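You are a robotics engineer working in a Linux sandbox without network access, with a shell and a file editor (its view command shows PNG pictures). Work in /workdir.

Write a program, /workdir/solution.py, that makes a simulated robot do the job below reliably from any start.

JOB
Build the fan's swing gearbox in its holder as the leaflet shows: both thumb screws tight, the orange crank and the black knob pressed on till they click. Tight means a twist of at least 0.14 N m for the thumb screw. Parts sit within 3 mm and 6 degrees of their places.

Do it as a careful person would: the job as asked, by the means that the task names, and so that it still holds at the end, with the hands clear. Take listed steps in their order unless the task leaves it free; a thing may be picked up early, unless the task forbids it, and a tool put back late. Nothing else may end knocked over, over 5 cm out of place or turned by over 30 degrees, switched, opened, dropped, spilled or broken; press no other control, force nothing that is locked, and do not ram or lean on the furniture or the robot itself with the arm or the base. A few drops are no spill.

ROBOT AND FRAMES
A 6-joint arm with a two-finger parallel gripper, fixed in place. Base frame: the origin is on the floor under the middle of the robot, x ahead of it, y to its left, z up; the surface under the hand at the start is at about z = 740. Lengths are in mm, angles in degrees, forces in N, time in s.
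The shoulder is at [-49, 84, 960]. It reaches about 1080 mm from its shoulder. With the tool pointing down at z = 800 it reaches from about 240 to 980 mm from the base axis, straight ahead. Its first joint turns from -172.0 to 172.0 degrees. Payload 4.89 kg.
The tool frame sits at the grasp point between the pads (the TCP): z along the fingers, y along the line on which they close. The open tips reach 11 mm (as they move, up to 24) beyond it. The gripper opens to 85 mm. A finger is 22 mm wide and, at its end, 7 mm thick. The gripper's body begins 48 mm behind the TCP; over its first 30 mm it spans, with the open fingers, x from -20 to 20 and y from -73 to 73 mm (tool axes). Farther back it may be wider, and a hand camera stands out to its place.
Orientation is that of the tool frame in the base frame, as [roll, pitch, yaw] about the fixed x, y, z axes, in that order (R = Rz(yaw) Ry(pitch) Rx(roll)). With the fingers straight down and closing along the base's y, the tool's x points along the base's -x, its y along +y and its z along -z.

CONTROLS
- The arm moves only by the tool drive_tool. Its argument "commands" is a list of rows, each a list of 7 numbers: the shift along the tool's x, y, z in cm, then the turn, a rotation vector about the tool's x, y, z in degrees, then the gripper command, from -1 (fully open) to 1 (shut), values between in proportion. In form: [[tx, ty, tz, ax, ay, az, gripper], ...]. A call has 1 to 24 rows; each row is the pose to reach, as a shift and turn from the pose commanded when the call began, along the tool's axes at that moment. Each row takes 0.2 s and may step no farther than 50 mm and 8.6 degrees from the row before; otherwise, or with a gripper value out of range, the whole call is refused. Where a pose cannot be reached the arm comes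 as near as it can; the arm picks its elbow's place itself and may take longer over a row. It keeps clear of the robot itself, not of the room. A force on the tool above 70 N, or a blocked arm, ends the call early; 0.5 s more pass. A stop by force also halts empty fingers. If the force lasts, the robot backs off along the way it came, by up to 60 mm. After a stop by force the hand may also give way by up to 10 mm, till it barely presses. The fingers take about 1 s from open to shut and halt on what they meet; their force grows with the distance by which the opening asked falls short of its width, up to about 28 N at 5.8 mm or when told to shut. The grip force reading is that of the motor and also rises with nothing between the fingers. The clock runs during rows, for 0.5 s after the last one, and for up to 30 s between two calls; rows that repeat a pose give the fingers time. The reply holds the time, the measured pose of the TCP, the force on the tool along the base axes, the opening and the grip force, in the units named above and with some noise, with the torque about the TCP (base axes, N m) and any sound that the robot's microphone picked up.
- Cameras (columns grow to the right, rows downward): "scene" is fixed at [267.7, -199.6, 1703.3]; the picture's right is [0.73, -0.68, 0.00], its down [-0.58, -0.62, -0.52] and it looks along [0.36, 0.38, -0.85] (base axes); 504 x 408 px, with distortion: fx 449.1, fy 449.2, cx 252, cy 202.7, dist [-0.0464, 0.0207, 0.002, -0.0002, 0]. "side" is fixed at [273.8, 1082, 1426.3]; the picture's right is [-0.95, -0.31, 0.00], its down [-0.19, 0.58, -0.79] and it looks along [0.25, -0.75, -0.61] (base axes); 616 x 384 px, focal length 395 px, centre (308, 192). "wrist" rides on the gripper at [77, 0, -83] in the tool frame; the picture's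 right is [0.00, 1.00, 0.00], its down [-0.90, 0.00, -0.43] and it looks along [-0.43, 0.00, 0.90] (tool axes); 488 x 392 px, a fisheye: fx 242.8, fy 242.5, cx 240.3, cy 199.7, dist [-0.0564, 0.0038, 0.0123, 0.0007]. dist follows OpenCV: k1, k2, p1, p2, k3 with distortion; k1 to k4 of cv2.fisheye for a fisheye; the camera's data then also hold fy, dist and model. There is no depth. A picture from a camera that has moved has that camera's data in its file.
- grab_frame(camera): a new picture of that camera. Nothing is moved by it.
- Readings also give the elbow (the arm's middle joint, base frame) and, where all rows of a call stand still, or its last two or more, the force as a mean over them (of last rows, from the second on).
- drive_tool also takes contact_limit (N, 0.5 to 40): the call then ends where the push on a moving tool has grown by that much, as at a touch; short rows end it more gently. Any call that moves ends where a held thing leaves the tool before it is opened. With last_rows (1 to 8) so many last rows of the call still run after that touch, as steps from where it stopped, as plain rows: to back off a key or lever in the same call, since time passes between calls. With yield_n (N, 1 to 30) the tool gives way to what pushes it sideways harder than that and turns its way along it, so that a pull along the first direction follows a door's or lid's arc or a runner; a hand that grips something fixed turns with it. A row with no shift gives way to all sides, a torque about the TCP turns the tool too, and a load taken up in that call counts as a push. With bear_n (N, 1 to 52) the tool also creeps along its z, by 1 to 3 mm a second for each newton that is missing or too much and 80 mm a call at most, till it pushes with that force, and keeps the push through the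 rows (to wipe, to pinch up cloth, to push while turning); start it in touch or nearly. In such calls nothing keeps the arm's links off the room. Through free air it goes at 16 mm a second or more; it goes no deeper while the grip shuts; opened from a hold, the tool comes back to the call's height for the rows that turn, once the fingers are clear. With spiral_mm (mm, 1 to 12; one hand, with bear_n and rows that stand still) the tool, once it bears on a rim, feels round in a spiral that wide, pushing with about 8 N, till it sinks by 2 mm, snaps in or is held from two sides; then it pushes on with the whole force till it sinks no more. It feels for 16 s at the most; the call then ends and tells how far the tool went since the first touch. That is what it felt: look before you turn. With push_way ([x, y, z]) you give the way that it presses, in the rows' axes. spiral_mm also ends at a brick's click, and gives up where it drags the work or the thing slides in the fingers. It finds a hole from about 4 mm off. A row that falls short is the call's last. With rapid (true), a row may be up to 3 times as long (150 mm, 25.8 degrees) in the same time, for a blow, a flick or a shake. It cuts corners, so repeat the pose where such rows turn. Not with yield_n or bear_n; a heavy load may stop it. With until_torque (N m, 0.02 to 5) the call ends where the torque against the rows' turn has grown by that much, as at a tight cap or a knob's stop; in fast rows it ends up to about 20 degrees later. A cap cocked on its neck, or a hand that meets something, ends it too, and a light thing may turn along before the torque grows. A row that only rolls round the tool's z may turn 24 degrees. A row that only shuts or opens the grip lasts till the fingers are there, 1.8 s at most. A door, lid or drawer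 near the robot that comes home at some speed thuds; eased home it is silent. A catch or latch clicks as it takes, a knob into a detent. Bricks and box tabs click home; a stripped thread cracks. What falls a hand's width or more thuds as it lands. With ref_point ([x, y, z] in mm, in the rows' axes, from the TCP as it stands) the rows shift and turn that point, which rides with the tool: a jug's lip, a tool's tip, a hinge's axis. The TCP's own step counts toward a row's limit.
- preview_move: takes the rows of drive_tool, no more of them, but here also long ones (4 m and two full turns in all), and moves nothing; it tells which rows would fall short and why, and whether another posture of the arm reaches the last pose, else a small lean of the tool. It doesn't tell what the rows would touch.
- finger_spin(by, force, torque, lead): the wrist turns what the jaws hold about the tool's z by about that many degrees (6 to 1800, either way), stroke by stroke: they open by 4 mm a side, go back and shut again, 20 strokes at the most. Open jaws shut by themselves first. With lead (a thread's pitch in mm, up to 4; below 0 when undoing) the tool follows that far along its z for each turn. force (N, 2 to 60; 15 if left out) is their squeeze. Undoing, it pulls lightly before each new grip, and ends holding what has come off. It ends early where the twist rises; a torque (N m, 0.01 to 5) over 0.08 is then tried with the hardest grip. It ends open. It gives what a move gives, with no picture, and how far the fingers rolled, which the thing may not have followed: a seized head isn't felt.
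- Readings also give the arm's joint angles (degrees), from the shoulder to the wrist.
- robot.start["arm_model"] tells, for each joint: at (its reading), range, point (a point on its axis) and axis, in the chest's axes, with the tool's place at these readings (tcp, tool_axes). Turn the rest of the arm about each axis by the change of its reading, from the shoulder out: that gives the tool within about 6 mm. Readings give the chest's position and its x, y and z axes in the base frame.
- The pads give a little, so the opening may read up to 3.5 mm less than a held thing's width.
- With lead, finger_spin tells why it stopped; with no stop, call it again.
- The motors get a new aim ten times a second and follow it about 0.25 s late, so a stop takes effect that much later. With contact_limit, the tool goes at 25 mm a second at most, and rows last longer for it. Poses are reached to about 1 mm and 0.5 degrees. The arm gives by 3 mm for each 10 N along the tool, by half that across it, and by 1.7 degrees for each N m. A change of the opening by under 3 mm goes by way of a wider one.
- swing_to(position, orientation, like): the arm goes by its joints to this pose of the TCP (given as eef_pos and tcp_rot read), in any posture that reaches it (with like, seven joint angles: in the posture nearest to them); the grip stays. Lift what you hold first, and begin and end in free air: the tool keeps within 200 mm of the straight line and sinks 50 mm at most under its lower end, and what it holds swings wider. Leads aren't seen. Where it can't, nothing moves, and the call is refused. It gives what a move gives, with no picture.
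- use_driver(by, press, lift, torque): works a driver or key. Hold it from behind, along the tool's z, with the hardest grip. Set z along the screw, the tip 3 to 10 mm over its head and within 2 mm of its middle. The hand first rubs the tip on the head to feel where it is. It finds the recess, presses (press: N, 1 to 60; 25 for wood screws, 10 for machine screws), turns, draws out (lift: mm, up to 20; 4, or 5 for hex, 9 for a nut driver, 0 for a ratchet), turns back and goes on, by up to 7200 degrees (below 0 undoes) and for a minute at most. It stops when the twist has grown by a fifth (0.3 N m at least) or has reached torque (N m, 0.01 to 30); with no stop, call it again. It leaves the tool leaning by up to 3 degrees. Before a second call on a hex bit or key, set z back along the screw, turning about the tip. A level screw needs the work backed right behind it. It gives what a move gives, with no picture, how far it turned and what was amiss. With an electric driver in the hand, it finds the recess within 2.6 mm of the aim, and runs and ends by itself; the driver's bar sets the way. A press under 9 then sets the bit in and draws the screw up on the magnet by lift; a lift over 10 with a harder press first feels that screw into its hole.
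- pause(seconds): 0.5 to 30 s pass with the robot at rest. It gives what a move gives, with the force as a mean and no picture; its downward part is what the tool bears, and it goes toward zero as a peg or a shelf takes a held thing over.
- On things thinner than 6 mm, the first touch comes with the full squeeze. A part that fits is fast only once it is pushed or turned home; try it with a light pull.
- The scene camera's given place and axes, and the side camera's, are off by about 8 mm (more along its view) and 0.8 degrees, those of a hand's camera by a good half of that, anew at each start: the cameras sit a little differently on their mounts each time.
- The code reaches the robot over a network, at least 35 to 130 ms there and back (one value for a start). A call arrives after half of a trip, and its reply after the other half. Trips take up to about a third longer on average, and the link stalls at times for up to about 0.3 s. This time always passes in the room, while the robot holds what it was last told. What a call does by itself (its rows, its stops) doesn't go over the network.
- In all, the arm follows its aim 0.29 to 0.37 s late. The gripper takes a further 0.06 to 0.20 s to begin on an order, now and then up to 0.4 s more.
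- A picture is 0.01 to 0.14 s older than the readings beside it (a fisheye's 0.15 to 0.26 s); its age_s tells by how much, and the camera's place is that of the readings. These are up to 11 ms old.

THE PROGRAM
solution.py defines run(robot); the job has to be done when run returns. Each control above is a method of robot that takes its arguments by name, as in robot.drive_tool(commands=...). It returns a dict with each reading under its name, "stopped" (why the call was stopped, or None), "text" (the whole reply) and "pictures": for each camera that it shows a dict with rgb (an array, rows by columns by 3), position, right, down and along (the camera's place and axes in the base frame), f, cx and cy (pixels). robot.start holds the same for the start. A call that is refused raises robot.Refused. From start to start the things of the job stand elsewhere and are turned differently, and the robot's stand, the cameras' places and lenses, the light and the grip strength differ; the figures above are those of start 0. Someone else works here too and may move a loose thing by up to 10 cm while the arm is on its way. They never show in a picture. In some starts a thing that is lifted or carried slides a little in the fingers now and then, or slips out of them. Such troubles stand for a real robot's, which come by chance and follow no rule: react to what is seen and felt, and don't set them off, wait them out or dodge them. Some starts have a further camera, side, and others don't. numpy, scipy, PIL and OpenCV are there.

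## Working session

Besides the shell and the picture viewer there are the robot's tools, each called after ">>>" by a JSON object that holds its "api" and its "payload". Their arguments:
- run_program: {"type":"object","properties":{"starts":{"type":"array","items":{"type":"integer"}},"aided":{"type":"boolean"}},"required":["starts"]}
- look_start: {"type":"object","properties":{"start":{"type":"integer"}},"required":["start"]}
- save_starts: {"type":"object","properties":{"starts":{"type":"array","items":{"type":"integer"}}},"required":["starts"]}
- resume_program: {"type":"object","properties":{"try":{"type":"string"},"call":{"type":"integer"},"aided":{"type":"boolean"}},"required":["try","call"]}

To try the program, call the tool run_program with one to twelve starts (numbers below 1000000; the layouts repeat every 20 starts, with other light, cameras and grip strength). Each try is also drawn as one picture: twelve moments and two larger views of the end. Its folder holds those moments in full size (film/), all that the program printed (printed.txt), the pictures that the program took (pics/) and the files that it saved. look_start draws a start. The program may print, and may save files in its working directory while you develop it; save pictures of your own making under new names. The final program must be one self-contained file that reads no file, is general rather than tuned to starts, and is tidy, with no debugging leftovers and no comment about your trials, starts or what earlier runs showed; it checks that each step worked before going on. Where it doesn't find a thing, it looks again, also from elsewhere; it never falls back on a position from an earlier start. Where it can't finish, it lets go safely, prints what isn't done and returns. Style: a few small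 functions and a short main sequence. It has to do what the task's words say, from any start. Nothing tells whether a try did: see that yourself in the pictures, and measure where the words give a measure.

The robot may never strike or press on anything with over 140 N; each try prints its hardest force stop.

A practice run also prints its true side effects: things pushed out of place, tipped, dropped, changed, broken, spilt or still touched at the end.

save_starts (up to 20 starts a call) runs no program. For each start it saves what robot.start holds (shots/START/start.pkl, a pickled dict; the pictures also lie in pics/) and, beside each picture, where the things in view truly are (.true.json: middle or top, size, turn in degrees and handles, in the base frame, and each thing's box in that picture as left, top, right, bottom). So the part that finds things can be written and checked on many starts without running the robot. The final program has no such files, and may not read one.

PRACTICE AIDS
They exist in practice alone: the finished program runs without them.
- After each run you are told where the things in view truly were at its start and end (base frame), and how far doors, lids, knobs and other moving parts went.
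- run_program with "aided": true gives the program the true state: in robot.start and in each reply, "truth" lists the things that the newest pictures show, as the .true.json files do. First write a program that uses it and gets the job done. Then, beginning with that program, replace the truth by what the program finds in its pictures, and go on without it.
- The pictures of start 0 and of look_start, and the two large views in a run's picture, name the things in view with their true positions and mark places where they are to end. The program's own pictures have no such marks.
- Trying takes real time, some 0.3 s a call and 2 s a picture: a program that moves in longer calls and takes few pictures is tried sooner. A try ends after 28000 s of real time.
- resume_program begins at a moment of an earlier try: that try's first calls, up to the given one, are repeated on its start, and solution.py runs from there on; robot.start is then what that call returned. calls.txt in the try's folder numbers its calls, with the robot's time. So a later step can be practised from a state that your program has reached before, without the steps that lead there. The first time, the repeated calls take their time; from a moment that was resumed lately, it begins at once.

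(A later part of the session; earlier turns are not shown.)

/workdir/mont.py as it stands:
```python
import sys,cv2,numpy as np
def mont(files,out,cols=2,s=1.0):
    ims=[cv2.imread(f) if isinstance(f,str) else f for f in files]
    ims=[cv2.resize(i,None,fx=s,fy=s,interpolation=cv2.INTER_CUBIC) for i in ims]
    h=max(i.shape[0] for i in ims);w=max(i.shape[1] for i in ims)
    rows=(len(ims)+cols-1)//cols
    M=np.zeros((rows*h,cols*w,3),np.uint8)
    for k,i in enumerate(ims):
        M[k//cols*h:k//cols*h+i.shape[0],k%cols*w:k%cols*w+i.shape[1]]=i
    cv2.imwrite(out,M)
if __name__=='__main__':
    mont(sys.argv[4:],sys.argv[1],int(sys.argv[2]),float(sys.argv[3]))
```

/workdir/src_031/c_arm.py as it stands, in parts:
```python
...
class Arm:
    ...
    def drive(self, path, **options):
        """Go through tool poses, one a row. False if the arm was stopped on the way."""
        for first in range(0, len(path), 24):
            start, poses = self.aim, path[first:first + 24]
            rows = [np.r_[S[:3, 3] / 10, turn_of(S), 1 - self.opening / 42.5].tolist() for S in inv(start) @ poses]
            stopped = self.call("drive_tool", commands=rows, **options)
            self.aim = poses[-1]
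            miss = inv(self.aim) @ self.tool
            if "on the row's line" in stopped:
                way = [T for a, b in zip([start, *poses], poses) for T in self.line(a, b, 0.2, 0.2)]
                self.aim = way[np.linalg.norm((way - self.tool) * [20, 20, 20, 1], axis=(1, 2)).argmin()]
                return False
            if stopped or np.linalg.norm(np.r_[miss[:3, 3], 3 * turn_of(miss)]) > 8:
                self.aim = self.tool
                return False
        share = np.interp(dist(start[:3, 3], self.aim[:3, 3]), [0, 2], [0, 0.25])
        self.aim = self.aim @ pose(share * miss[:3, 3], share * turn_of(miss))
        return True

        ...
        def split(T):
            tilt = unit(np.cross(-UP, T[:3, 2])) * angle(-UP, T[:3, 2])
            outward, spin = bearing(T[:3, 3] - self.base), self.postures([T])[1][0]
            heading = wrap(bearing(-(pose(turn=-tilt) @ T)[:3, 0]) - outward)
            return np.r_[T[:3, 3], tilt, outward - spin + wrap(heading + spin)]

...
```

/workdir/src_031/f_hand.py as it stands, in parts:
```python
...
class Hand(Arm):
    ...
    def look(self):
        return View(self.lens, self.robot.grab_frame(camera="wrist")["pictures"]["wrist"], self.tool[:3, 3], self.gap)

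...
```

>>> {"api": "run_program", "payload": {"starts": [237,1006,1086,1038,1088,1055,1036,1005,1091,1060,1034]}}

```text
start 237: the program ran to its end; ended at 1074 s after 483 calls; force stops 0; side effects: none; picture: runs/037_start237/film.png
truly, at the start (base frame, mm): gear case middle [841.0, 220.0, 759.0], turned -86.0 degrees; brass bush middle [880.0, 379.0, 746.0], turned -39.0 degrees; brass bush middle [666.0, 669.0, 746.0], turned 98.0 degrees; worm saddle middle [428.0, 471.0, 750.0], turned -144.0 degrees; worm saddle middle [654.0, 486.0, 750.0], turned -38.0 degrees; large gear middle [682.0, -92.0, 767.0], turned 164.0 degrees; clutch spindle middle [800.0, -20.0, 780.0], turned -90.0 degrees; worm wheel middle [549.0, 237.0, 743.0], turned -74.0 degrees; clutch collar middle [477.0, -10.0, 743.0], turned 26.0 degrees; gear sleeve middle [734.0, 90.0, 747.0], turned 177.0 degrees; worm shaft middle [760.0, 541.0, 756.0], turned -90.0 degrees; gearbox cover middle [657.0, 379.0, 746.0], turned 162.0 degrees; thumb screw middle [855.0, 125.0, 755.0], turned 44.0 degrees; thumb screw middle [868.0, -93.0, 755.0], turned 73.0 degrees; pull knob middle [545.0, 90.0, 751.0], turned 60.0 degrees; swing crank middle [640.0, 175.0, 749.0], turned -58.0 degrees
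truly, at the end (base frame, mm): gear case middle [713.0, 200.0, 769.0], turned -90.0 degrees; brass bush middle [709.0, 210.0, 760.0], turned -36.0 degrees; brass bush middle [710.0, 184.0, 760.0], turned 126.0 degrees; worm saddle middle [683.0, 231.0, 778.0], turned -90.0 degrees; worm saddle middle [736.0, 231.0, 778.0], turned 90.0 degrees; large gear middle [709.0, 184.0, 783.0], turned 144.0 degrees; clutch spindle middle [709.0, 210.0, 787.0], turned -94.0 degrees; worm wheel middle [709.0, 210.0, 776.0], turned -32.0 degrees; clutch collar middle [709.0, 210.0, 783.0], turned 4.0 degrees; worm shaft middle [709.0, 232.0, 776.0], turned -90.0 degrees; gearbox cover middle [710.0, 200.0, 794.0], turned -89.0 degrees; thumb screw middle [710.0, 149.0, 794.0], turned 5.0 degrees; thumb screw middle [710.0, 251.0, 794.0], turned 38.0 degrees; pull knob middle [709.0, 210.0, 819.0], turned 68.0 degrees; swing crank middle [710.0, 184.0, 809.0], turned -91.0 degrees; leaflet middle [1026.0, 183.0, 873.0], turned -89.0 degrees

start 1006: the program ran to its end; ended at 994 s after 458 calls; force stops 0; side effects: none; picture: runs/037_start1006/film.png
truly, at the start (base frame, mm): gear case middle [571.0, 423.0, 759.0], turned 5.0 degrees; brass bush middle [674.0, 353.0, 746.0], turned 147.0 degrees; brass bush middle [383.0, 376.0, 746.0], turned -124.0 degrees; worm saddle middle [388.0, 304.0, 750.0], turned -150.0 degrees; worm saddle middle [497.0, 586.0, 750.0], turned 72.0 degrees; large gear middle [774.0, 238.0, 767.0], turned 86.0 degrees; clutch spindle middle [700.0, 30.0, 780.0], turned -90.0 degrees; worm wheel middle [446.0, 175.0, 743.0], turned -25.0 degrees; clutch collar middle [512.0, -93.0, 743.0], turned 94.0 degrees;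 gear sleeve middle [581.0, -11.0, 747.0], turned 26.0 degrees; worm shaft middle [660.0, 591.0, 756.0], turned -90.0 degrees; gearbox cover middle [828.0, 599.0, 746.0], turned -91.0 degrees; thumb screw middle [786.0, 182.0, 755.0], turned 81.0 degrees; thumb screw middle [586.0, 101.0, 755.0], turned -108.0 degrees; pull knob middle [516.0, 335.0, 751.0], turned 62.0 degrees; swing crank middle [423.0, 97.0, 749.0], turned -53.0 degrees
truly, at the end (base frame, mm): gear case middle [613.0, 250.0, 769.0], turned -90.0 degrees; brass bush middle [610.0, 260.0, 760.0], turned 149.0 degrees; brass bush middle [610.0, 233.0, 760.0], turned -126.0 degrees; worm saddle middle [636.0, 280.0, 778.0], turned -90.0 degrees; worm saddle middle [583.0, 280.0, 778.0], turned 91.0 degrees; large gear middle [610.0, 233.0, 783.0], turned 119.0 degrees; clutch spindle middle [610.0, 260.0, 787.0], turned -93.0 degrees; worm wheel middle [610.0, 259.0, 776.0], turned 42.0 degrees; clutch collar middle [610.0, 260.0, 783.0], turned 108.0 degrees; gear sleeve middle [611.0, 233.0, 779.0], turned -21.0 degrees; worm shaft middle [610.0, 280.0, 776.0], turned -89.0 degrees; gearbox cover middle [611.0, 249.0, 794.0], turned -90.0 degrees; thumb screw middle [610.0, 301.0, 794.0], turned 37.0 degrees; thumb screw middle [610.0, 199.0, 794.0], turned -167.0 degrees; pull knob middle [610.0, 260.0, 819.0], turned 87.0 degrees; swing crank middle [611.0, 233.0, 809.0], turned -90.0 degrees

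start 1086: the program ran to its end; ended at 1220 s after 565 calls; force stops 0; side effects: none; picture: runs/037_start1086/film.png
truly, at the start (base frame, mm): gear case middle [571.0, 423.0, 759.0], turned 5.0 degrees; brass bush middle [674.0, 353.0, 746.0], turned 147.0 degrees; brass bush middle [383.0, 376.0, 746.0], turned -124.0 degrees; worm saddle middle [388.0, 304.0, 750.0], turned -150.0 degrees; worm saddle middle [497.0, 586.0, 750.0], turned 72.0 degrees; large gear middle [774.0, 238.0, 767.0], turned 86.0 degrees; clutch spindle middle [700.0, 30.0, 780.0], turned -90.0 degrees; worm wheel middle [446.0, 175.0, 743.0], turned -25.0 degrees; clutch collar middle [512.0, -92.0, 743.0], turned 94.0 degrees; gear sleeve middle [581.0, -10.0, 747.0], turned 26.0 degrees; worm shaft middle [660.0, 591.0, 756.0], turned -90.0 degrees; gearbox cover middle [828.0, 599.0, 746.0], turned -91.0 degrees; thumb screw middle [786.0, 182.0, 755.0], turned 81.0 degrees; thumb screw middle [586.0, 101.0, 755.0], turned -108.0 degrees; pull knob middle [515.0, 335.0, 751.0], turned 62.0 degrees; swing crank middle [423.0, 97.0, 749.0], turned -53.0 degrees
truly, at the end (base frame, mm): gear case middle [613.0, 250.0, 769.0], turned -90.0 degrees; worm saddle middle [636.0, 281.0, 778.0], turned -90.0 degrees; worm saddle middle [583.0, 281.0, 778.0], turned 90.0 degrees; large gear middle [610.0, 234.0, 783.0], turned 79.0 degrees; clutch spindle middle [610.0, 260.0, 787.0], turned -88.0 degrees; worm wheel middle [610.0, 260.0, 776.0], turned 5.0 degrees; worm shaft middle [609.0, 281.0, 776.0], turned -90.0 degrees; gearbox cover middle [610.0, 250.0, 794.0], turned -90.0 degrees; thumb screw middle [610.0, 301.0, 794.0], turned 32.0 degrees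; thumb screw middle [610.0, 199.0, 794.0], turned -141.0 degrees; pull knob middle [610.0, 260.0, 819.0], turned 70.0 degrees; swing crank middle [610.0, 234.0, 809.0], turned -90.0 degrees; leaflet middle [938.0, 280.0, 873.0], turned -92.0 degrees
Trying to fit the gear case: it doesn't go in.
Trying to fit the brass bush: the fingers didn't close on it.
Trying to fit the clutch collar: the fingers didn't close on it.

start 1038: the program ran to its end; ended at 1039 s after 461 calls; force stops 0; side effects: none; picture: runs/037_start1038/film.png
truly, at the start (base frame, mm): gear case middle [572.0, 613.0, 759.0], turned 55.0 degrees; worm saddle middle [564.0, 288.0, 750.0], turned 30.0 degrees; worm saddle middle [791.0, 558.0, 750.0], turned -149.0 degrees; large gear middle [822.0, 325.0, 767.0], turned 111.0 degrees; clutch spindle middle [850.0, 30.0, 780.0], turned -90.0 degrees; worm wheel middle [752.0, 58.0, 743.0], turned 167.0 degrees; clutch collar middle [758.0, 128.0, 743.0], turned -131.0 degrees; gear sleeve middle [622.0, -95.0, 747.0], turned -73.0 degrees; worm shaft middle [810.0, 591.0, 756.0], turned -90.0 degrees; gearbox cover middle [673.0, 474.0, 746.0], turned -5.0 degrees; thumb screw middle [662.0, 238.0, 755.0], turned 132.0 degrees; thumb screw middle [655.0, 17.0, 755.0], turned -21.0 degrees; pull knob middle [627.0, 126.0, 751.0], turned 78.0 degrees; swing crank middle [689.0, 361.0, 749.0], turned -37.0 degrees
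truly, at the end (base frame, mm): gear case middle [763.0, 250.0, 769.0], turned -90.0 degrees; worm saddle middle [734.0, 280.0, 778.0], turned 89.0 degrees; worm saddle middle [787.0, 280.0, 778.0], turned -90.0 degrees; large gear middle [760.0, 233.0, 783.0], turned 138.0 degrees; clutch spindle middle [761.0, 259.0, 787.0], turned -80.0 degrees; worm wheel middle [760.0, 259.0, 776.0], turned 127.0 degrees; clutch collar middle [760.0, 259.0, 783.0], turned -170.0 degrees; gear sleeve middle [761.0, 233.0, 779.0], turned -104.0 degrees; worm shaft middle [761.0, 280.0, 776.0], turned -90.0 degrees; gearbox cover middle [761.0, 250.0, 794.0], turned -90.0 degrees; thumb screw middle [760.0, 301.0, 794.0], turned -40.0 degrees; thumb screw middle [760.0, 199.0, 794.0], turned -59.0 degrees; pull knob middle [761.0, 259.0, 819.0], turned 85.0 degrees; swing crank middle [760.0, 233.0, 809.0], turned -89.0 degrees; leaflet middle [1033.0, 286.0, 873.0], turned -86.0 degrees

start 1088: the program ran to its end; ended at 1038 s after 467 calls; force stops 0; side effects: none; picture: runs/037_start1088/film.png
truly, at the start (base frame, mm): gear case middle [143.0, 591.0, 759.0], turned 9.0 degrees; brass bush middle [184.0, 687.0, 746.0], turned 116.0 degrees; brass bush middle [492.0, 513.0, 746.0], turned -166.0 degrees; worm saddle middle [128.0, 727.0, 750.0], turned -57.0 degrees; worm saddle middle [356.0, 865.0, 750.0], turned 106.0 degrees; large gear middle [506.0, 343.0, 767.0], turned -87.0 degrees; clutch spindle middle [580.0, 481.0, 780.0], turned -45.0 degrees; worm wheel middle [277.0, 295.0, 743.0], turned 32.0 degrees; clutch collar middle [242.0, 642.0, 743.0], turned 54.0 degrees; gear sleeve middle [298.0, 511.0, 747.0], turned -67.0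 degrees; worm shaft middle [155.0, 849.0, 756.0], turned -45.0 degrees; gearbox cover middle [407.0, 662.0, 752.0], turned 93.0 degrees; thumb screw middle [570.0, 531.0, 760.0], turned 120.0 degrees; thumb screw middle [504.0, 442.0, 755.0], turned 22.0 degrees; pull knob middle [446.0, 750.0, 751.0], turned -50.0 degrees; swing crank middle [423.0, 406.0, 749.0], turned 110.0 degrees
truly, at the end (base frame, mm): gear case middle [363.0, 575.0, 769.0], turned -45.0 degrees; brass bush middle [372.0, 562.0, 760.0], turned 133.0 degrees; brass bush middle [354.0, 580.0, 760.0], turned -168.0 degrees; worm saddle middle [358.0, 613.0, 778.0], turned -45.0 degrees; worm saddle middle [320.0, 576.0, 778.0], turned 135.0 degrees; large gear middle [372.0, 561.0, 783.0], turned -114.0 degrees; clutch spindle middle [354.0, 580.0, 787.0], turned -46.0 degrees; worm wheel middle [353.0, 580.0, 776.0], turned -2.0 degrees; clutch collar middle [353.0, 580.0, 783.0], turned 100.0 degrees; gear sleeve middle [372.0, 562.0, 779.0], turned -14.0 degrees; worm shaft middle [338.0, 594.0, 776.0], turned -44.0 degrees; gearbox cover middle [361.0, 573.0, 794.0], turned -46.0 degrees; thumb screw middle [325.0, 609.0, 794.0], turned 92.0 degrees; thumb screw middle [397.0, 537.0, 794.0], turned -19.0 degrees; pull knob middle [354.0, 580.0, 819.0], turned -55.0 degrees; swing crank middle [372.0, 562.0, 809.0], turned -45.0 degrees

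start 1055: the program ran to its end; ended at 1067 s after 473 calls; force stops 0; side effects: none; picture: runs/037_start1055/film.png
truly, at the start (base frame, mm): gear case middle [529.0, 522.0, 759.0], turned 178.0 degrees; brass bush middle [542.0, 409.0, 746.0], turned 43.0 degrees; brass bush middle [502.0, 167.0, 746.0], turned 145.0 degrees; worm saddle middle [388.0, 519.0, 750.0], turned -60.0 degrees; worm saddle middle [439.0, 620.0, 750.0], turned -167.0 degrees; large gear middle [662.0, 321.0, 777.0], turned 32.0 degrees; clutch spindle middle [750.0, 130.0, 780.0], turned -90.0 degrees; worm wheel middle [473.0, 445.0, 743.0], turned -107.0 degrees; clutch collar middle [619.0, 148.0, 743.0], turned -15.0 degrees; gear sleeve middle [604.0, 205.0, 747.0], turned -9.0 degrees; worm shaft middle [710.0, 691.0, 756.0], turned -90.0 degrees; gearbox cover middle [662.0, 464.0, 752.0], turned 109.0 degrees; thumb screw middle [754.0, 34.0, 760.0], turned -42.0 degrees; thumb screw middle [824.0, 226.0, 755.0], turned -17.0 degrees; pull knob middle [606.0, 107.0, 751.0], turned 151.0 degrees; swing crank middle [737.0, -10.0, 749.0], turned 92.0 degrees
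truly, at the end (base frame, mm): gear case middle [663.0, 350.0, 769.0], turned -90.0 degrees; brass bush middle [660.0, 334.0, 760.0], turned 60.0 degrees; worm saddle middle [633.0, 381.0, 778.0], turned -90.0 degrees; worm saddle middle [686.0, 381.0, 778.0], turned -90.0 degrees; large gear middle [661.0, 334.0, 783.0], turned 43.0 degrees; clutch spindle middle [660.0, 361.0, 787.0], turned -82.0 degrees; worm wheel middle [660.0, 361.0, 776.0], turned -84.0 degrees; clutch collar middle [660.0, 361.0, 783.0], turned 18.0 degrees; worm shaft middle [659.0, 381.0, 776.0], turned -90.0 degrees; gearbox cover middle [660.0, 351.0, 794.0], turned -89.0 degrees; thumb screw middle [660.0, 299.0, 794.0], turned -87.0 degrees; thumb screw middle [660.0, 401.0, 794.0], turned -53.0 degrees; pull knob middle [660.0, 361.0, 819.0], turned 146.0 degrees; swing crank middle [661.0, 334.0, 809.0], turned -91.0 degrees; leaflet middle [972.0, 395.0, 873.0], turned -90.0 degrees

start 1036: the program ran to its end; ended at 1142 s after 499 calls; force stops 0; side effects: none; picture: runs/037_start1036/film.png
truly, at the start (base frame, mm): gear case middle [150.0, 708.0, 759.0], turned -2.0 degrees; brass bush middle [25.0, 674.0, 746.0], turned -139.0 degrees; brass bush middle [284.0, 962.0, 746.0], turned 149.0 degrees; worm saddle middle [259.0, 565.0, 750.0], turned 159.0 degrees; worm saddle middle [36.0, 774.0, 750.0], turned -147.0 degrees; large gear middle [173.0, 511.0, 767.0], turned -154.0 degrees; clutch spindle middle [545.0, 516.0, 780.0], turned -45.0 degrees; worm wheel middle [337.0, 398.0, 743.0], turned 175.0 degrees; clutch collar middle [430.0, 680.0, 743.0], turned -37.0 degrees; gear sleeve middle [261.0, 478.0, 747.0], turned -54.0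 degrees; worm shaft middle [120.0, 884.0, 756.0], turned -45.0 degrees; gearbox cover middle [44.0, 957.0, 746.0], turned -114.0 degrees; thumb screw middle [450.0, 644.0, 755.0], turned -43.0 degrees; thumb screw middle [461.0, 500.0, 755.0], turned -157.0 degrees; pull knob middle [317.0, 765.0, 751.0], turned -112.0 degrees; swing crank middle [578.0, 378.0, 749.0], turned -58.0 degrees
truly, at the end (base frame, mm): gear case middle [327.0, 610.0, 769.0], turned -45.0 degrees; brass bush middle [318.0, 615.0, 760.0], turned -152.0 degrees; brass bush middle [337.0, 597.0, 760.0], turned 15.0 degrees; worm saddle middle [285.0, 611.0, 778.0], turned -45.0 degrees; worm saddle middle [322.0, 648.0, 778.0], turned -44.0 degrees; large gear middle [337.0, 596.0, 783.0], turned -136.0 degrees; clutch spindle middle [319.0, 615.0, 787.0], turned -44.0 degrees; worm wheel middle [318.0, 615.0, 776.0], turned -149.0 degrees; clutch collar middle [318.0, 615.0, 783.0], turned -23.0 degrees; worm shaft middle [304.0, 630.0, 776.0], turned -45.0 degrees; gearbox cover middle [326.0, 608.0, 794.0], turned -45.0 degrees; thumb screw middle [362.0, 572.0, 794.0], turned -79.0 degrees; thumb screw middle [289.0, 644.0, 794.0], turned 166.0 degrees; pull knob middle [319.0, 615.0, 819.0], turned -107.0 degrees; swing crank middle [338.0, 597.0, 809.0], turned -46.0 degrees; leaflet middle [565.0, 756.0, 873.0], turned -40.0 degrees
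Trying to fit the brass bush: it doesn't go in.
Trying to fit the gear sleeve: it is not where it was seen.

start 1005: the program ran to its end; ended at 1096 s after 486 calls; force stops 0; side effects: none; picture: runs/037_start1005/film.png
truly, at the start (base frame, mm): gear case middle [171.0, 556.0, 759.0], turned 42.0 degrees; brass bush middle [431.0, 573.0, 746.0], turned -32.0 degrees; worm saddle middle [249.0, 608.0, 750.0], turned 4.0 degrees; worm saddle middle [95.0, 863.0, 750.0], turned 96.0 degrees; large gear middle [204.0, 664.0, 767.0], turned -122.0 degrees; clutch spindle middle [580.0, 551.0, 780.0], turned -45.0 degrees; worm wheel middle [446.0, 532.0, 743.0], turned 52.0 degrees; clutch collar middle [722.0, 496.0, 743.0], turned -97.0 degrees; gear sleeve middle [512.0, 364.0, 747.0], turned -91.0 degrees; worm shaft middle [155.0, 920.0, 756.0], turned -45.0 degrees; gearbox cover middle [1.0, 599.0, 746.0], turned -40.0 degrees; thumb screw middle [671.0, 538.0, 755.0], turned 59.0 degrees; thumb screw middle [333.0, 391.0, 755.0], turned 87.0 degrees; pull knob middle [390.0, 800.0, 751.0], turned 108.0 degrees; swing crank middle [436.0, 753.0, 749.0], turned -146.0 degrees
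truly, at the end (base frame, mm): gear case middle [363.0, 646.0, 769.0], turned -45.0 degrees; worm saddle middle [320.0, 646.0, 778.0], turned 135.0 degrees; worm saddle middle [358.0, 684.0, 778.0], turned 135.0 degrees; large gear middle [373.0, 632.0, 783.0], turned -99.0 degrees; clutch spindle middle [354.0, 651.0, 787.0], turned -38.0 degrees; worm wheel middle [354.0, 651.0, 776.0], turned 122.0 degrees; worm shaft middle [338.0, 664.0, 776.0], turned -44.0 degrees; gearbox cover middle [361.0, 644.0, 794.0], turned -45.0 degrees; thumb screw middle [324.0, 679.0, 794.0], turned 113.0 degrees; thumb screw middle [397.0, 608.0, 794.0], turned 42.0 degrees; pull knob middle [354.0, 651.0, 819.0], turned 107.0 degrees; swing crank middle [373.0, 632.0, 809.0], turned -45.0 degrees; leaflet middle [593.0, 856.0, 873.0], turned -42.0 degrees
Trying to fit the thumb screw: it is not where it was seen.

start 1091: the program ran to its end; ended at 1124 s after 501 calls; force stops 0; side effects: none; picture: runs/037_start1091/film.png
truly, at the start (base frame, mm): gear case middle [891.0, 611.0, 759.0], turned 144.0 degrees; brass bush middle [682.0, 348.0, 746.0], turned -139.0 degrees; brass bush middle [581.0, 504.0, 746.0], turned 22.0 degrees; worm saddle middle [638.0, 85.0, 750.0], turned -83.0 degrees; worm saddle middle [499.0, 306.0, 750.0], turned 169.0 degrees; large gear middle [706.0, 254.0, 777.0], turned -29.0 degrees; clutch spindle middle [800.0, -20.0, 780.0], turned -90.0 degrees; worm wheel middle [706.0, -170.0, 743.0], turned -150.0 degrees; clutch collar middle [798.0, 115.0, 743.0], turned 140.0 degrees; gear sleeve middle [798.0, 294.0, 747.0], turned 112.0 degrees; worm shaft middle [760.0, 541.0, 756.0], turned -90.0 degrees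; gearbox cover middle [673.0, 654.0, 746.0], turned 166.0 degrees; thumb screw middle [893.0, -78.0, 755.0], turned -17.0 degrees; thumb screw middle [608.0, 15.0, 755.0], turned -45.0 degrees; pull knob middle [621.0, 234.0, 751.0], turned 155.0 degrees; swing crank middle [504.0, 58.0, 749.0], turned -81.0 degrees
truly, at the end (base frame, mm): gear case middle [713.0, 200.0, 769.0], turned -90.0 degrees; worm saddle middle [684.0, 231.0, 778.0], turned 90.0 degrees; worm saddle middle [737.0, 231.0, 778.0], turned -90.0 degrees; large gear middle [711.0, 184.0, 783.0], turned -5.0 degrees; clutch spindle middle [710.0, 210.0, 787.0], turned -94.0 degrees; worm wheel middle [710.0, 210.0, 776.0], turned -165.0 degrees; clutch collar middle [710.0, 210.0, 783.0], turned -175.0 degrees; gear sleeve middle [710.0, 184.0, 779.0], turned 136.0 degrees; worm shaft middle [710.0, 231.0, 776.0], turned -90.0 degrees; gearbox cover middle [710.0, 200.0, 794.0], turned -89.0 degrees; thumb screw middle [710.0, 251.0, 794.0], turned -57.0 degrees; thumb screw middle [710.0, 149.0, 794.0], turned -76.0 degrees; pull knob middle [710.0, 210.0, 819.0], turned 151.0 degrees; swing crank middle [710.0, 184.0, 809.0], turned -90.0 degrees; leaflet middle [1011.0, 234.0, 873.0], turned -89.0 degrees
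Trying to fit the thumb screw: it is not where it was seen.

start 1060: the program ran to its end; ended at 1165 s after 544 calls; force stops 0; side effects: none; picture: runs/037_start1060/film.png
truly, at the start (base frame, mm): gear case middle [441.0, 519.0, 759.0], turned 128.0 degrees; brass bush middle [723.0, 156.0, 746.0], turned -82.0 degrees; brass bush middle [361.0, 199.0, 746.0], turned -68.0 degrees; worm saddle middle [612.0, 528.0, 750.0], turned -69.0 degrees; worm saddle middle [587.0, 616.0, 750.0], turned -35.0 degrees; large gear middle [498.0, 225.0, 767.0], turned 86.0 degrees; clutch spindle middle [700.0, 30.0, 780.0], turned -90.0 degrees; worm wheel middle [834.0, 76.0, 743.0], turned 34.0 degrees; clutch collar middle [610.0, 377.0, 743.0], turned -71.0 degrees; gear sleeve middle [772.0, -116.0, 747.0], turned 51.0 degrees; worm shaft middle [660.0, 591.0, 756.0], turned -90.0 degrees; gearbox cover middle [547.0, 687.0, 746.0], turned -168.0 degrees; thumb screw middle [466.0, 47.0, 755.0], turned 175.0 degrees; thumb screw middle [625.0, -7.0, 755.0], turned -27.0 degrees; pull knob middle [470.0, 329.0, 751.0], turned -22.0 degrees; swing crank middle [492.0, 158.0, 749.0], turned 53.0 degrees
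truly, at the end (base frame, mm): gear case middle [613.0, 250.0, 769.0], turned -90.0 degrees; worm saddle middle [583.0, 280.0, 778.0], turned -90.0 degrees; worm saddle middle [636.0, 281.0, 778.0], turned 90.0 degrees; large gear middle [610.0, 234.0, 783.0], turned 116.0 degrees; clutch spindle middle [610.0, 260.0, 787.0], turned -86.0 degrees; worm wheel middle [610.0, 260.0, 776.0], turned 63.0 degrees; clutch collar middle [610.0, 260.0, 783.0], turned -39.0 degrees; worm shaft middle [610.0, 280.0, 776.0], turned -90.0 degrees; gearbox cover middle [610.0, 250.0, 794.0], turned -90.0 degrees; thumb screw middle [610.0, 301.0, 794.0], turned 138.0 degrees; thumb screw middle [610.0, 199.0, 794.0], turned -102.0 degrees; pull knob middle [610.0, 260.0, 819.0], turned -26.0 degrees; swing crank middle [610.0, 234.0, 809.0], turned -91.0 degrees; leaflet middle [891.0, 355.0, 873.0], turned -93.0 degrees
Trying to fit the gear case: it doesn't go in.

start 1034: the program ran to its end; ended at 1082 s after 490 calls; force stops 0; side effects: none; picture: runs/037_start1034/film.png
truly, at the start (base frame, mm): gear case middle [46.0, 897.0, 759.0], turned 33.0 degrees; brass bush middle [476.0, 396.0, 746.0], turned -43.0 degrees; brass bush middle [212.0, 621.0, 746.0], turned 75.0 degrees; worm saddle middle [384.0, 699.0, 750.0], turned -26.0 degrees; worm saddle middle [296.0, 449.0, 750.0], turned 131.0 degrees; large gear middle [243.0, 341.0, 767.0], turned -115.0 degrees; clutch spindle middle [580.0, 481.0, 780.0], turned -45.0 degrees; worm wheel middle [614.0, 311.0, 743.0], turned -84.0 degrees; clutch collar middle [428.0, 423.0, 743.0], turned -42.0 degrees; gear sleeve middle [629.0, 551.0, 747.0], turned -94.0 degrees; worm shaft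 middle [155.0, 849.0, 756.0], turned -45.0 degrees; gearbox cover middle [196.0, 440.0, 746.0], turned 48.0 degrees; thumb screw middle [452.0, 701.0, 755.0], turned 52.0 degrees; thumb screw middle [619.0, 471.0, 760.0], turned -35.0 degrees; pull knob middle [588.0, 609.0, 751.0], turned 18.0 degrees; swing crank middle [522.0, 310.0, 749.0], turned 120.0 degrees
truly, at the end (base frame, mm): gear case middle [363.0, 575.0, 769.0], turned -45.0 degrees; brass bush middle [354.0, 580.0, 760.0], turned -45.0 degrees; brass bush middle [373.0, 561.0, 760.0], turned 102.0 degrees; worm saddle middle [358.0, 613.0, 778.0], turned 135.0 degrees; worm saddle middle [321.0, 575.0, 778.0], turned 135.0 degrees; large gear middle [373.0, 561.0, 783.0], turned -114.0 degrees; clutch spindle middle [354.0, 580.0, 787.0], turned -37.0 degrees; worm wheel middle [354.0, 580.0, 776.0], turned -96.0 degrees; clutch collar middle [354.0, 580.0, 783.0], turned -73.0 degrees; gear sleeve middle [373.0, 561.0, 779.0], turned -83.0 degrees; worm shaft middle [339.0, 594.0, 776.0], turned -45.0 degrees; gearbox cover middle [361.0, 574.0, 794.0], turned -45.0 degrees; thumb screw middle [325.0, 609.0, 794.0], turned 14.0 degrees; thumb screw middle [397.0, 537.0, 794.0], turned -80.0 degrees; pull knob middle [354.0, 580.0, 819.0], turned 13.0 degrees; swing crank middle [373.0, 562.0, 809.0], turned -45.0 degrees
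Trying to fit the brass bush: it is not where it was seen.
```

```bash
cd /workdir && cat inner.py show3.py seg.sh && python inner.py 037 237:710:200:-90 1006:610:250:-90 1086:610:250:-90 1038:760:250:-90 1088:361:573:-45 1055:660:350:-90 1036:325:608:-45 1005:361:644:-45 1091:710:200:-90 1060:610:250:-90 1034:361:573:-45
```

```text
# inner.py RUN start:x:y:yaw ... : the last view from above in which both bushes show, and the last in which the collar shows
import sys,json,glob,cv2,numpy as np
from mont import mont
A,B=[],[]
for a in sys.argv[2:]:
    s,x,y,yaw=a.split(':'); c=np.array([float(x),float(y),0]); u=np.array([np.cos(np.radians(float(yaw))),np.sin(np.radians(float(yaw))),0]); last={}
    for f in sorted(glob.glob(f'runs/{sys.argv[1]}_start{s}/pics/*_wrist.json'),key=lambda f:int(f.split('/')[-1].split('_')[0])):
        j=json.load(open(f))
        if np.hypot(*(j['position']-c)[:2])>45: continue
        def px(P): return cv2.fisheye.projectPoints((np.array([j['right'],j['down'],j['along']])@(P-j['position'])).reshape(1,1,3),np.zeros(3),np.zeros(3),np.array([[j['f'],0,j['cx']],[0,j['fy'],j['cy']],[0,0,1]]),np.array(j['dist']))[0].ravel()
        uv=px(c+[0,0,775]); n=250; k=n/(104*j['f']/(j['position'][2]-775)); im=cv2.warpAffine(cv2.imread(f[:-4]+'png'),np.array([[k,0,n/2-k*uv[0]],[0,k,n/2-k*uv[1]]]),(n,n),flags=cv2.INTER_CUBIC)
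        h=cv2.cvtColor(im[55:195,55:195],cv2.COLOR_BGR2HSV); m=(h[...,0]>13)&(h[...,0]<35)&(h[...,1]>130); st=cv2.connectedComponentsWithStats(cv2.dilate(m.astype(np.uint8),np.ones((5,5))))[2][1:,4]
        cv2.putText(im,s,(3,16),0,.6,(255,255,255),2)
        if ((st>250)&(st<1500)).sum()==2 and m.sum()<1800 and 1 not in last: last[0]=im
        if m.sum()>1800 and ((h[...,0]>100)&(h[...,0]<120)&(h[...,1]>100)).sum()<3000: last[1]=im
    A.append(last.get(0,0*im)); B.append(last.get(1,0*im))
mont([i for k in range(0,len(A),5) for i in A[k:k+5]+B[k:k+5]],'v/a.png',5)
# show3.py run x y z first last [maxdist] [half-size mm] [px]: crops of a run's own wrist pictures round a point
import sys,json,glob,cv2,numpy as np
from mont import mont
run=sys.argv[1]; P=np.array(sys.argv[2:5],float); a,b=map(int,sys.argv[5:7]); o=[float(x) for x in sys.argv[7:]]; md,hs,n=(o+[170,62,250][len(o):]); n=int(n); ims=[]
calls=[l.split() for l in open(f'runs/{run}/calls.txt') if 'grab' in l]
for k,f in enumerate(sorted(glob.glob(f'runs/{run}/pics/*_wrist.json'),key=lambda f:int(f.split('/')[-1].split('_')[0]))):
    if not a<=k<=b: continue
    j=json.load(open(f)); q=np.array([j['right'],j['down'],j['along']])@(P-j['position']); d=np.linalg.norm(q)
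    if d>md or q[2]<.6*d: continue
    uv=cv2.fisheye.projectPoints(q.reshape(1,1,3),np.zeros(3),np.zeros(3),np.array([[j['f'],0,j['cx']],[0,j['fy'],j['cy']],[0,0,1]]),np.array(j['dist']))[0].ravel()
    s=n/(2*hs*j['f']/d); im=cv2.warpAffine(cv2.imread(f[:-4]+'png'),np.array([[s,0,n/2-s*uv[0]],[0,s,n/2-s*uv[1]]]),(n,n),flags=cv2.INTER_CUBIC)
    cv2.putText(im,f'{k} c{calls[k-1][0]} {calls[k-1][1]}s' if k<=len(calls) else str(k),(2,12),0,.45,(255,255,255),1,cv2.LINE_AA); ims.append(im)
print(len(ims)); mont(ims,'v/a.png',max(1,1500//n))
# seg.sh RUN from to : the log between two patterns, condensed
sed -n "/$2/,/$3/p" runs/$1/log.txt | grep -vE "seen_in|NONE" | sed -E 's/ +/ /g; s/> drive_ at//; s/F \[.*\] gap [0-9.]+//; s/row [0-9]+: touch//; s/^\[([0-9]+) [0-9]+s\]/\1/' | awk '/^[0-9]+  \[/{c++; if(c%3&&c>2) next} !/^[0-9]+  \[/{c=0} {print}' | cut -c1-150
```

View /workdir/v/a.png

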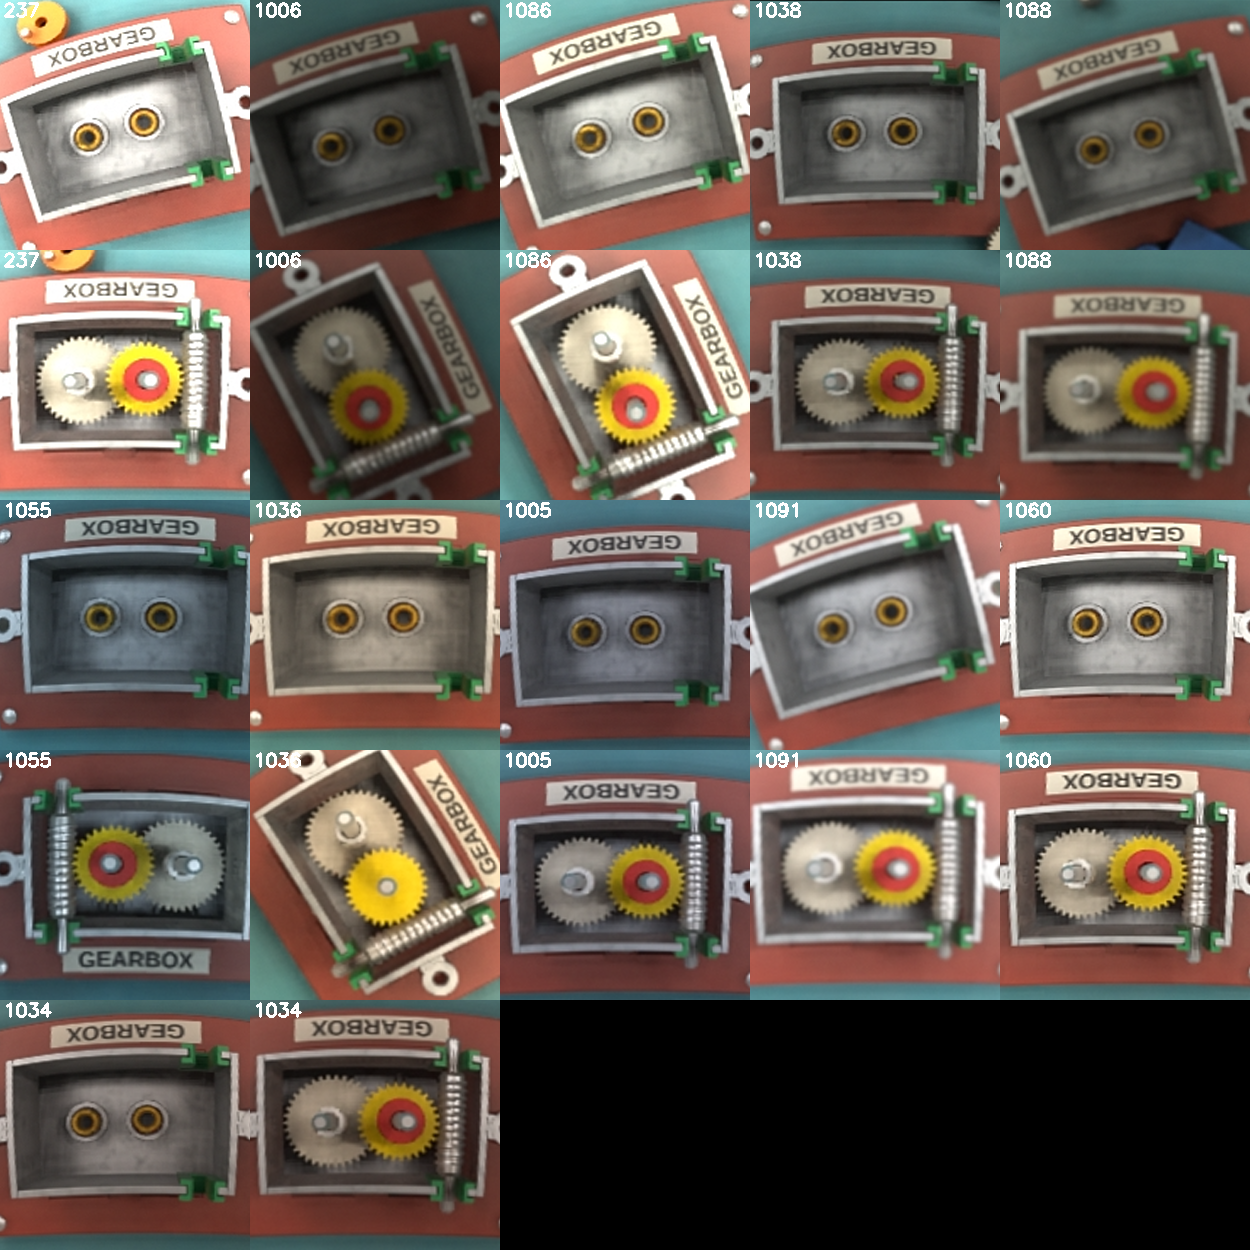

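```bash
cd /workdir && head -c 600 runs/037_start1086/calls.txt; echo; awk 'NR>=48 && NR<=125' runs/037_start1086/calls.txt | cut -c1-60 | tr '\n' ';' | sed 's/drive_tool/d/g; s/grab_frame/G/g; s/  */ /g' ; python show3.py 037_start1086 571 423 765 20 25 220 70 250; cp v/a.png v/b1.png; python show3.py 037_start1086 610 250 780 22 36 220 70 250; cp v/a.png v/b2.png; python show3.py 037_start1060 441 519 765 20 25 220 70 250; cp v/a.png v/b3.png; python show3.py 037_start1060 610 250 780 22 36 220 70 250; cp v/a.png v/b4.png; python - <<'EOF'
import cv2,glob,numpy as np
from mont import mont
ims=[]
for s in (1086,1060):
    F=sorted(glob.glob(f'runs/037_start{s}/pics/*_wrist.png'),key=lambda f:int(f.split('/')[-1].split('_')[0]))
    for k in (23,24,25):
        im=cv2.imread(F[k]); cv2.putText(im,f'{s} {k}',(4,18),0,.6,(255,255,255),2); ims.append(im)
mont(ims,'v/a.png',3)
EOF
```

```text
1 1.7 s drive_tool
2 1.8 s grab_frame
3 3.3 s drive_tool
4 3.4 s grab_frame
5 6.1 s drive_tool
6 6.2 s grab_frame
7 9.3 s drive_tool
8 9.4 s grab_frame
9 12.1 s drive_tool
10 12.2 s grab_frame
11 18.3 s drive_tool
12 18.4 s grab_frame
13 21.5 s drive_tool
14 21.6 s grab_frame
15 24.7 s drive_tool
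16 24.8 s grab_frame
17 27.9 s drive_tool
18 28.0 s grab_frame
19 31.1 s drive_tool
20 31.2 s grab_frame
21 34.3 s drive_tool
22 34.6 s grab_frame
23 37.7 s drive_tool
24 37.8 s grab_frame
25 40.9 s drive_tool
26 41.0 s grab_frame
27 44.7 s drive_tool
28 44.8 s grab_frame
29 50.4 s drive_tool
30 50.4 
48 138.1 s G;49 143.2 s d;50 143.3 s G;51 146.0 s d;52 146.2 s G;53 147.5 s d;54 149.2 s d;55 150.6 s d;56 153.7 s d;57 154.8 s d;58 155.7 s d;59 156.8 s d;60 158.5 s d;61 161.6 s d;62 162.8 s d;63 163.7 s d;64 164.8 s d;65 166.5 s d;66 169.6 s d;67 170.8 s d;68 171.7 s d;69 173.2 s d;70 174.9 s d;71 178.2 s d;72 179.5 s d;73 180.3 s d;74 181.4 s d;75 182.8 s d;76 185.9 s d;77 187.0 s d;78 187.9 s d;79 189.0 s d;80 190.5 s d;81 193.6 s d;82 194.7 s d;83 195.6 s d;84 196.6 s d;85 197.9 s d;86 201.0 s d;87 202.4 s d;88 203.3 s d;89 204.4 s d;90 206.0 s d;91 209.1 s d;92 210.2 s d;93 211.1 s d;94 212.2 s d;95 213.3 s d;96 216.4 s d;97 217.8 s d;98 218.8 s d;99 220.0 s d;100 221.7 s d;101 224.8 s d;102 225.9 s d;103 226.9 s d;104 228.0 s d;105 229.2 s d;106 232.3 s d;107 233.7 s d;108 234.5 s d;109 235.6 s d;110 237.3 s d;111 240.4 s d;112 241.7 s d;113 242.6 s d;114 246.7 s d;115 249.8 s d;116 251.1 s d;117 252.3 s d;118 257.9 s d;119 258.8 s d;120 258.9 s G;121 261.4 s d;122 261.5 s G;123 284.6 s d;124 284.8 s G;125 288.4 s d;4
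6
4
5
```

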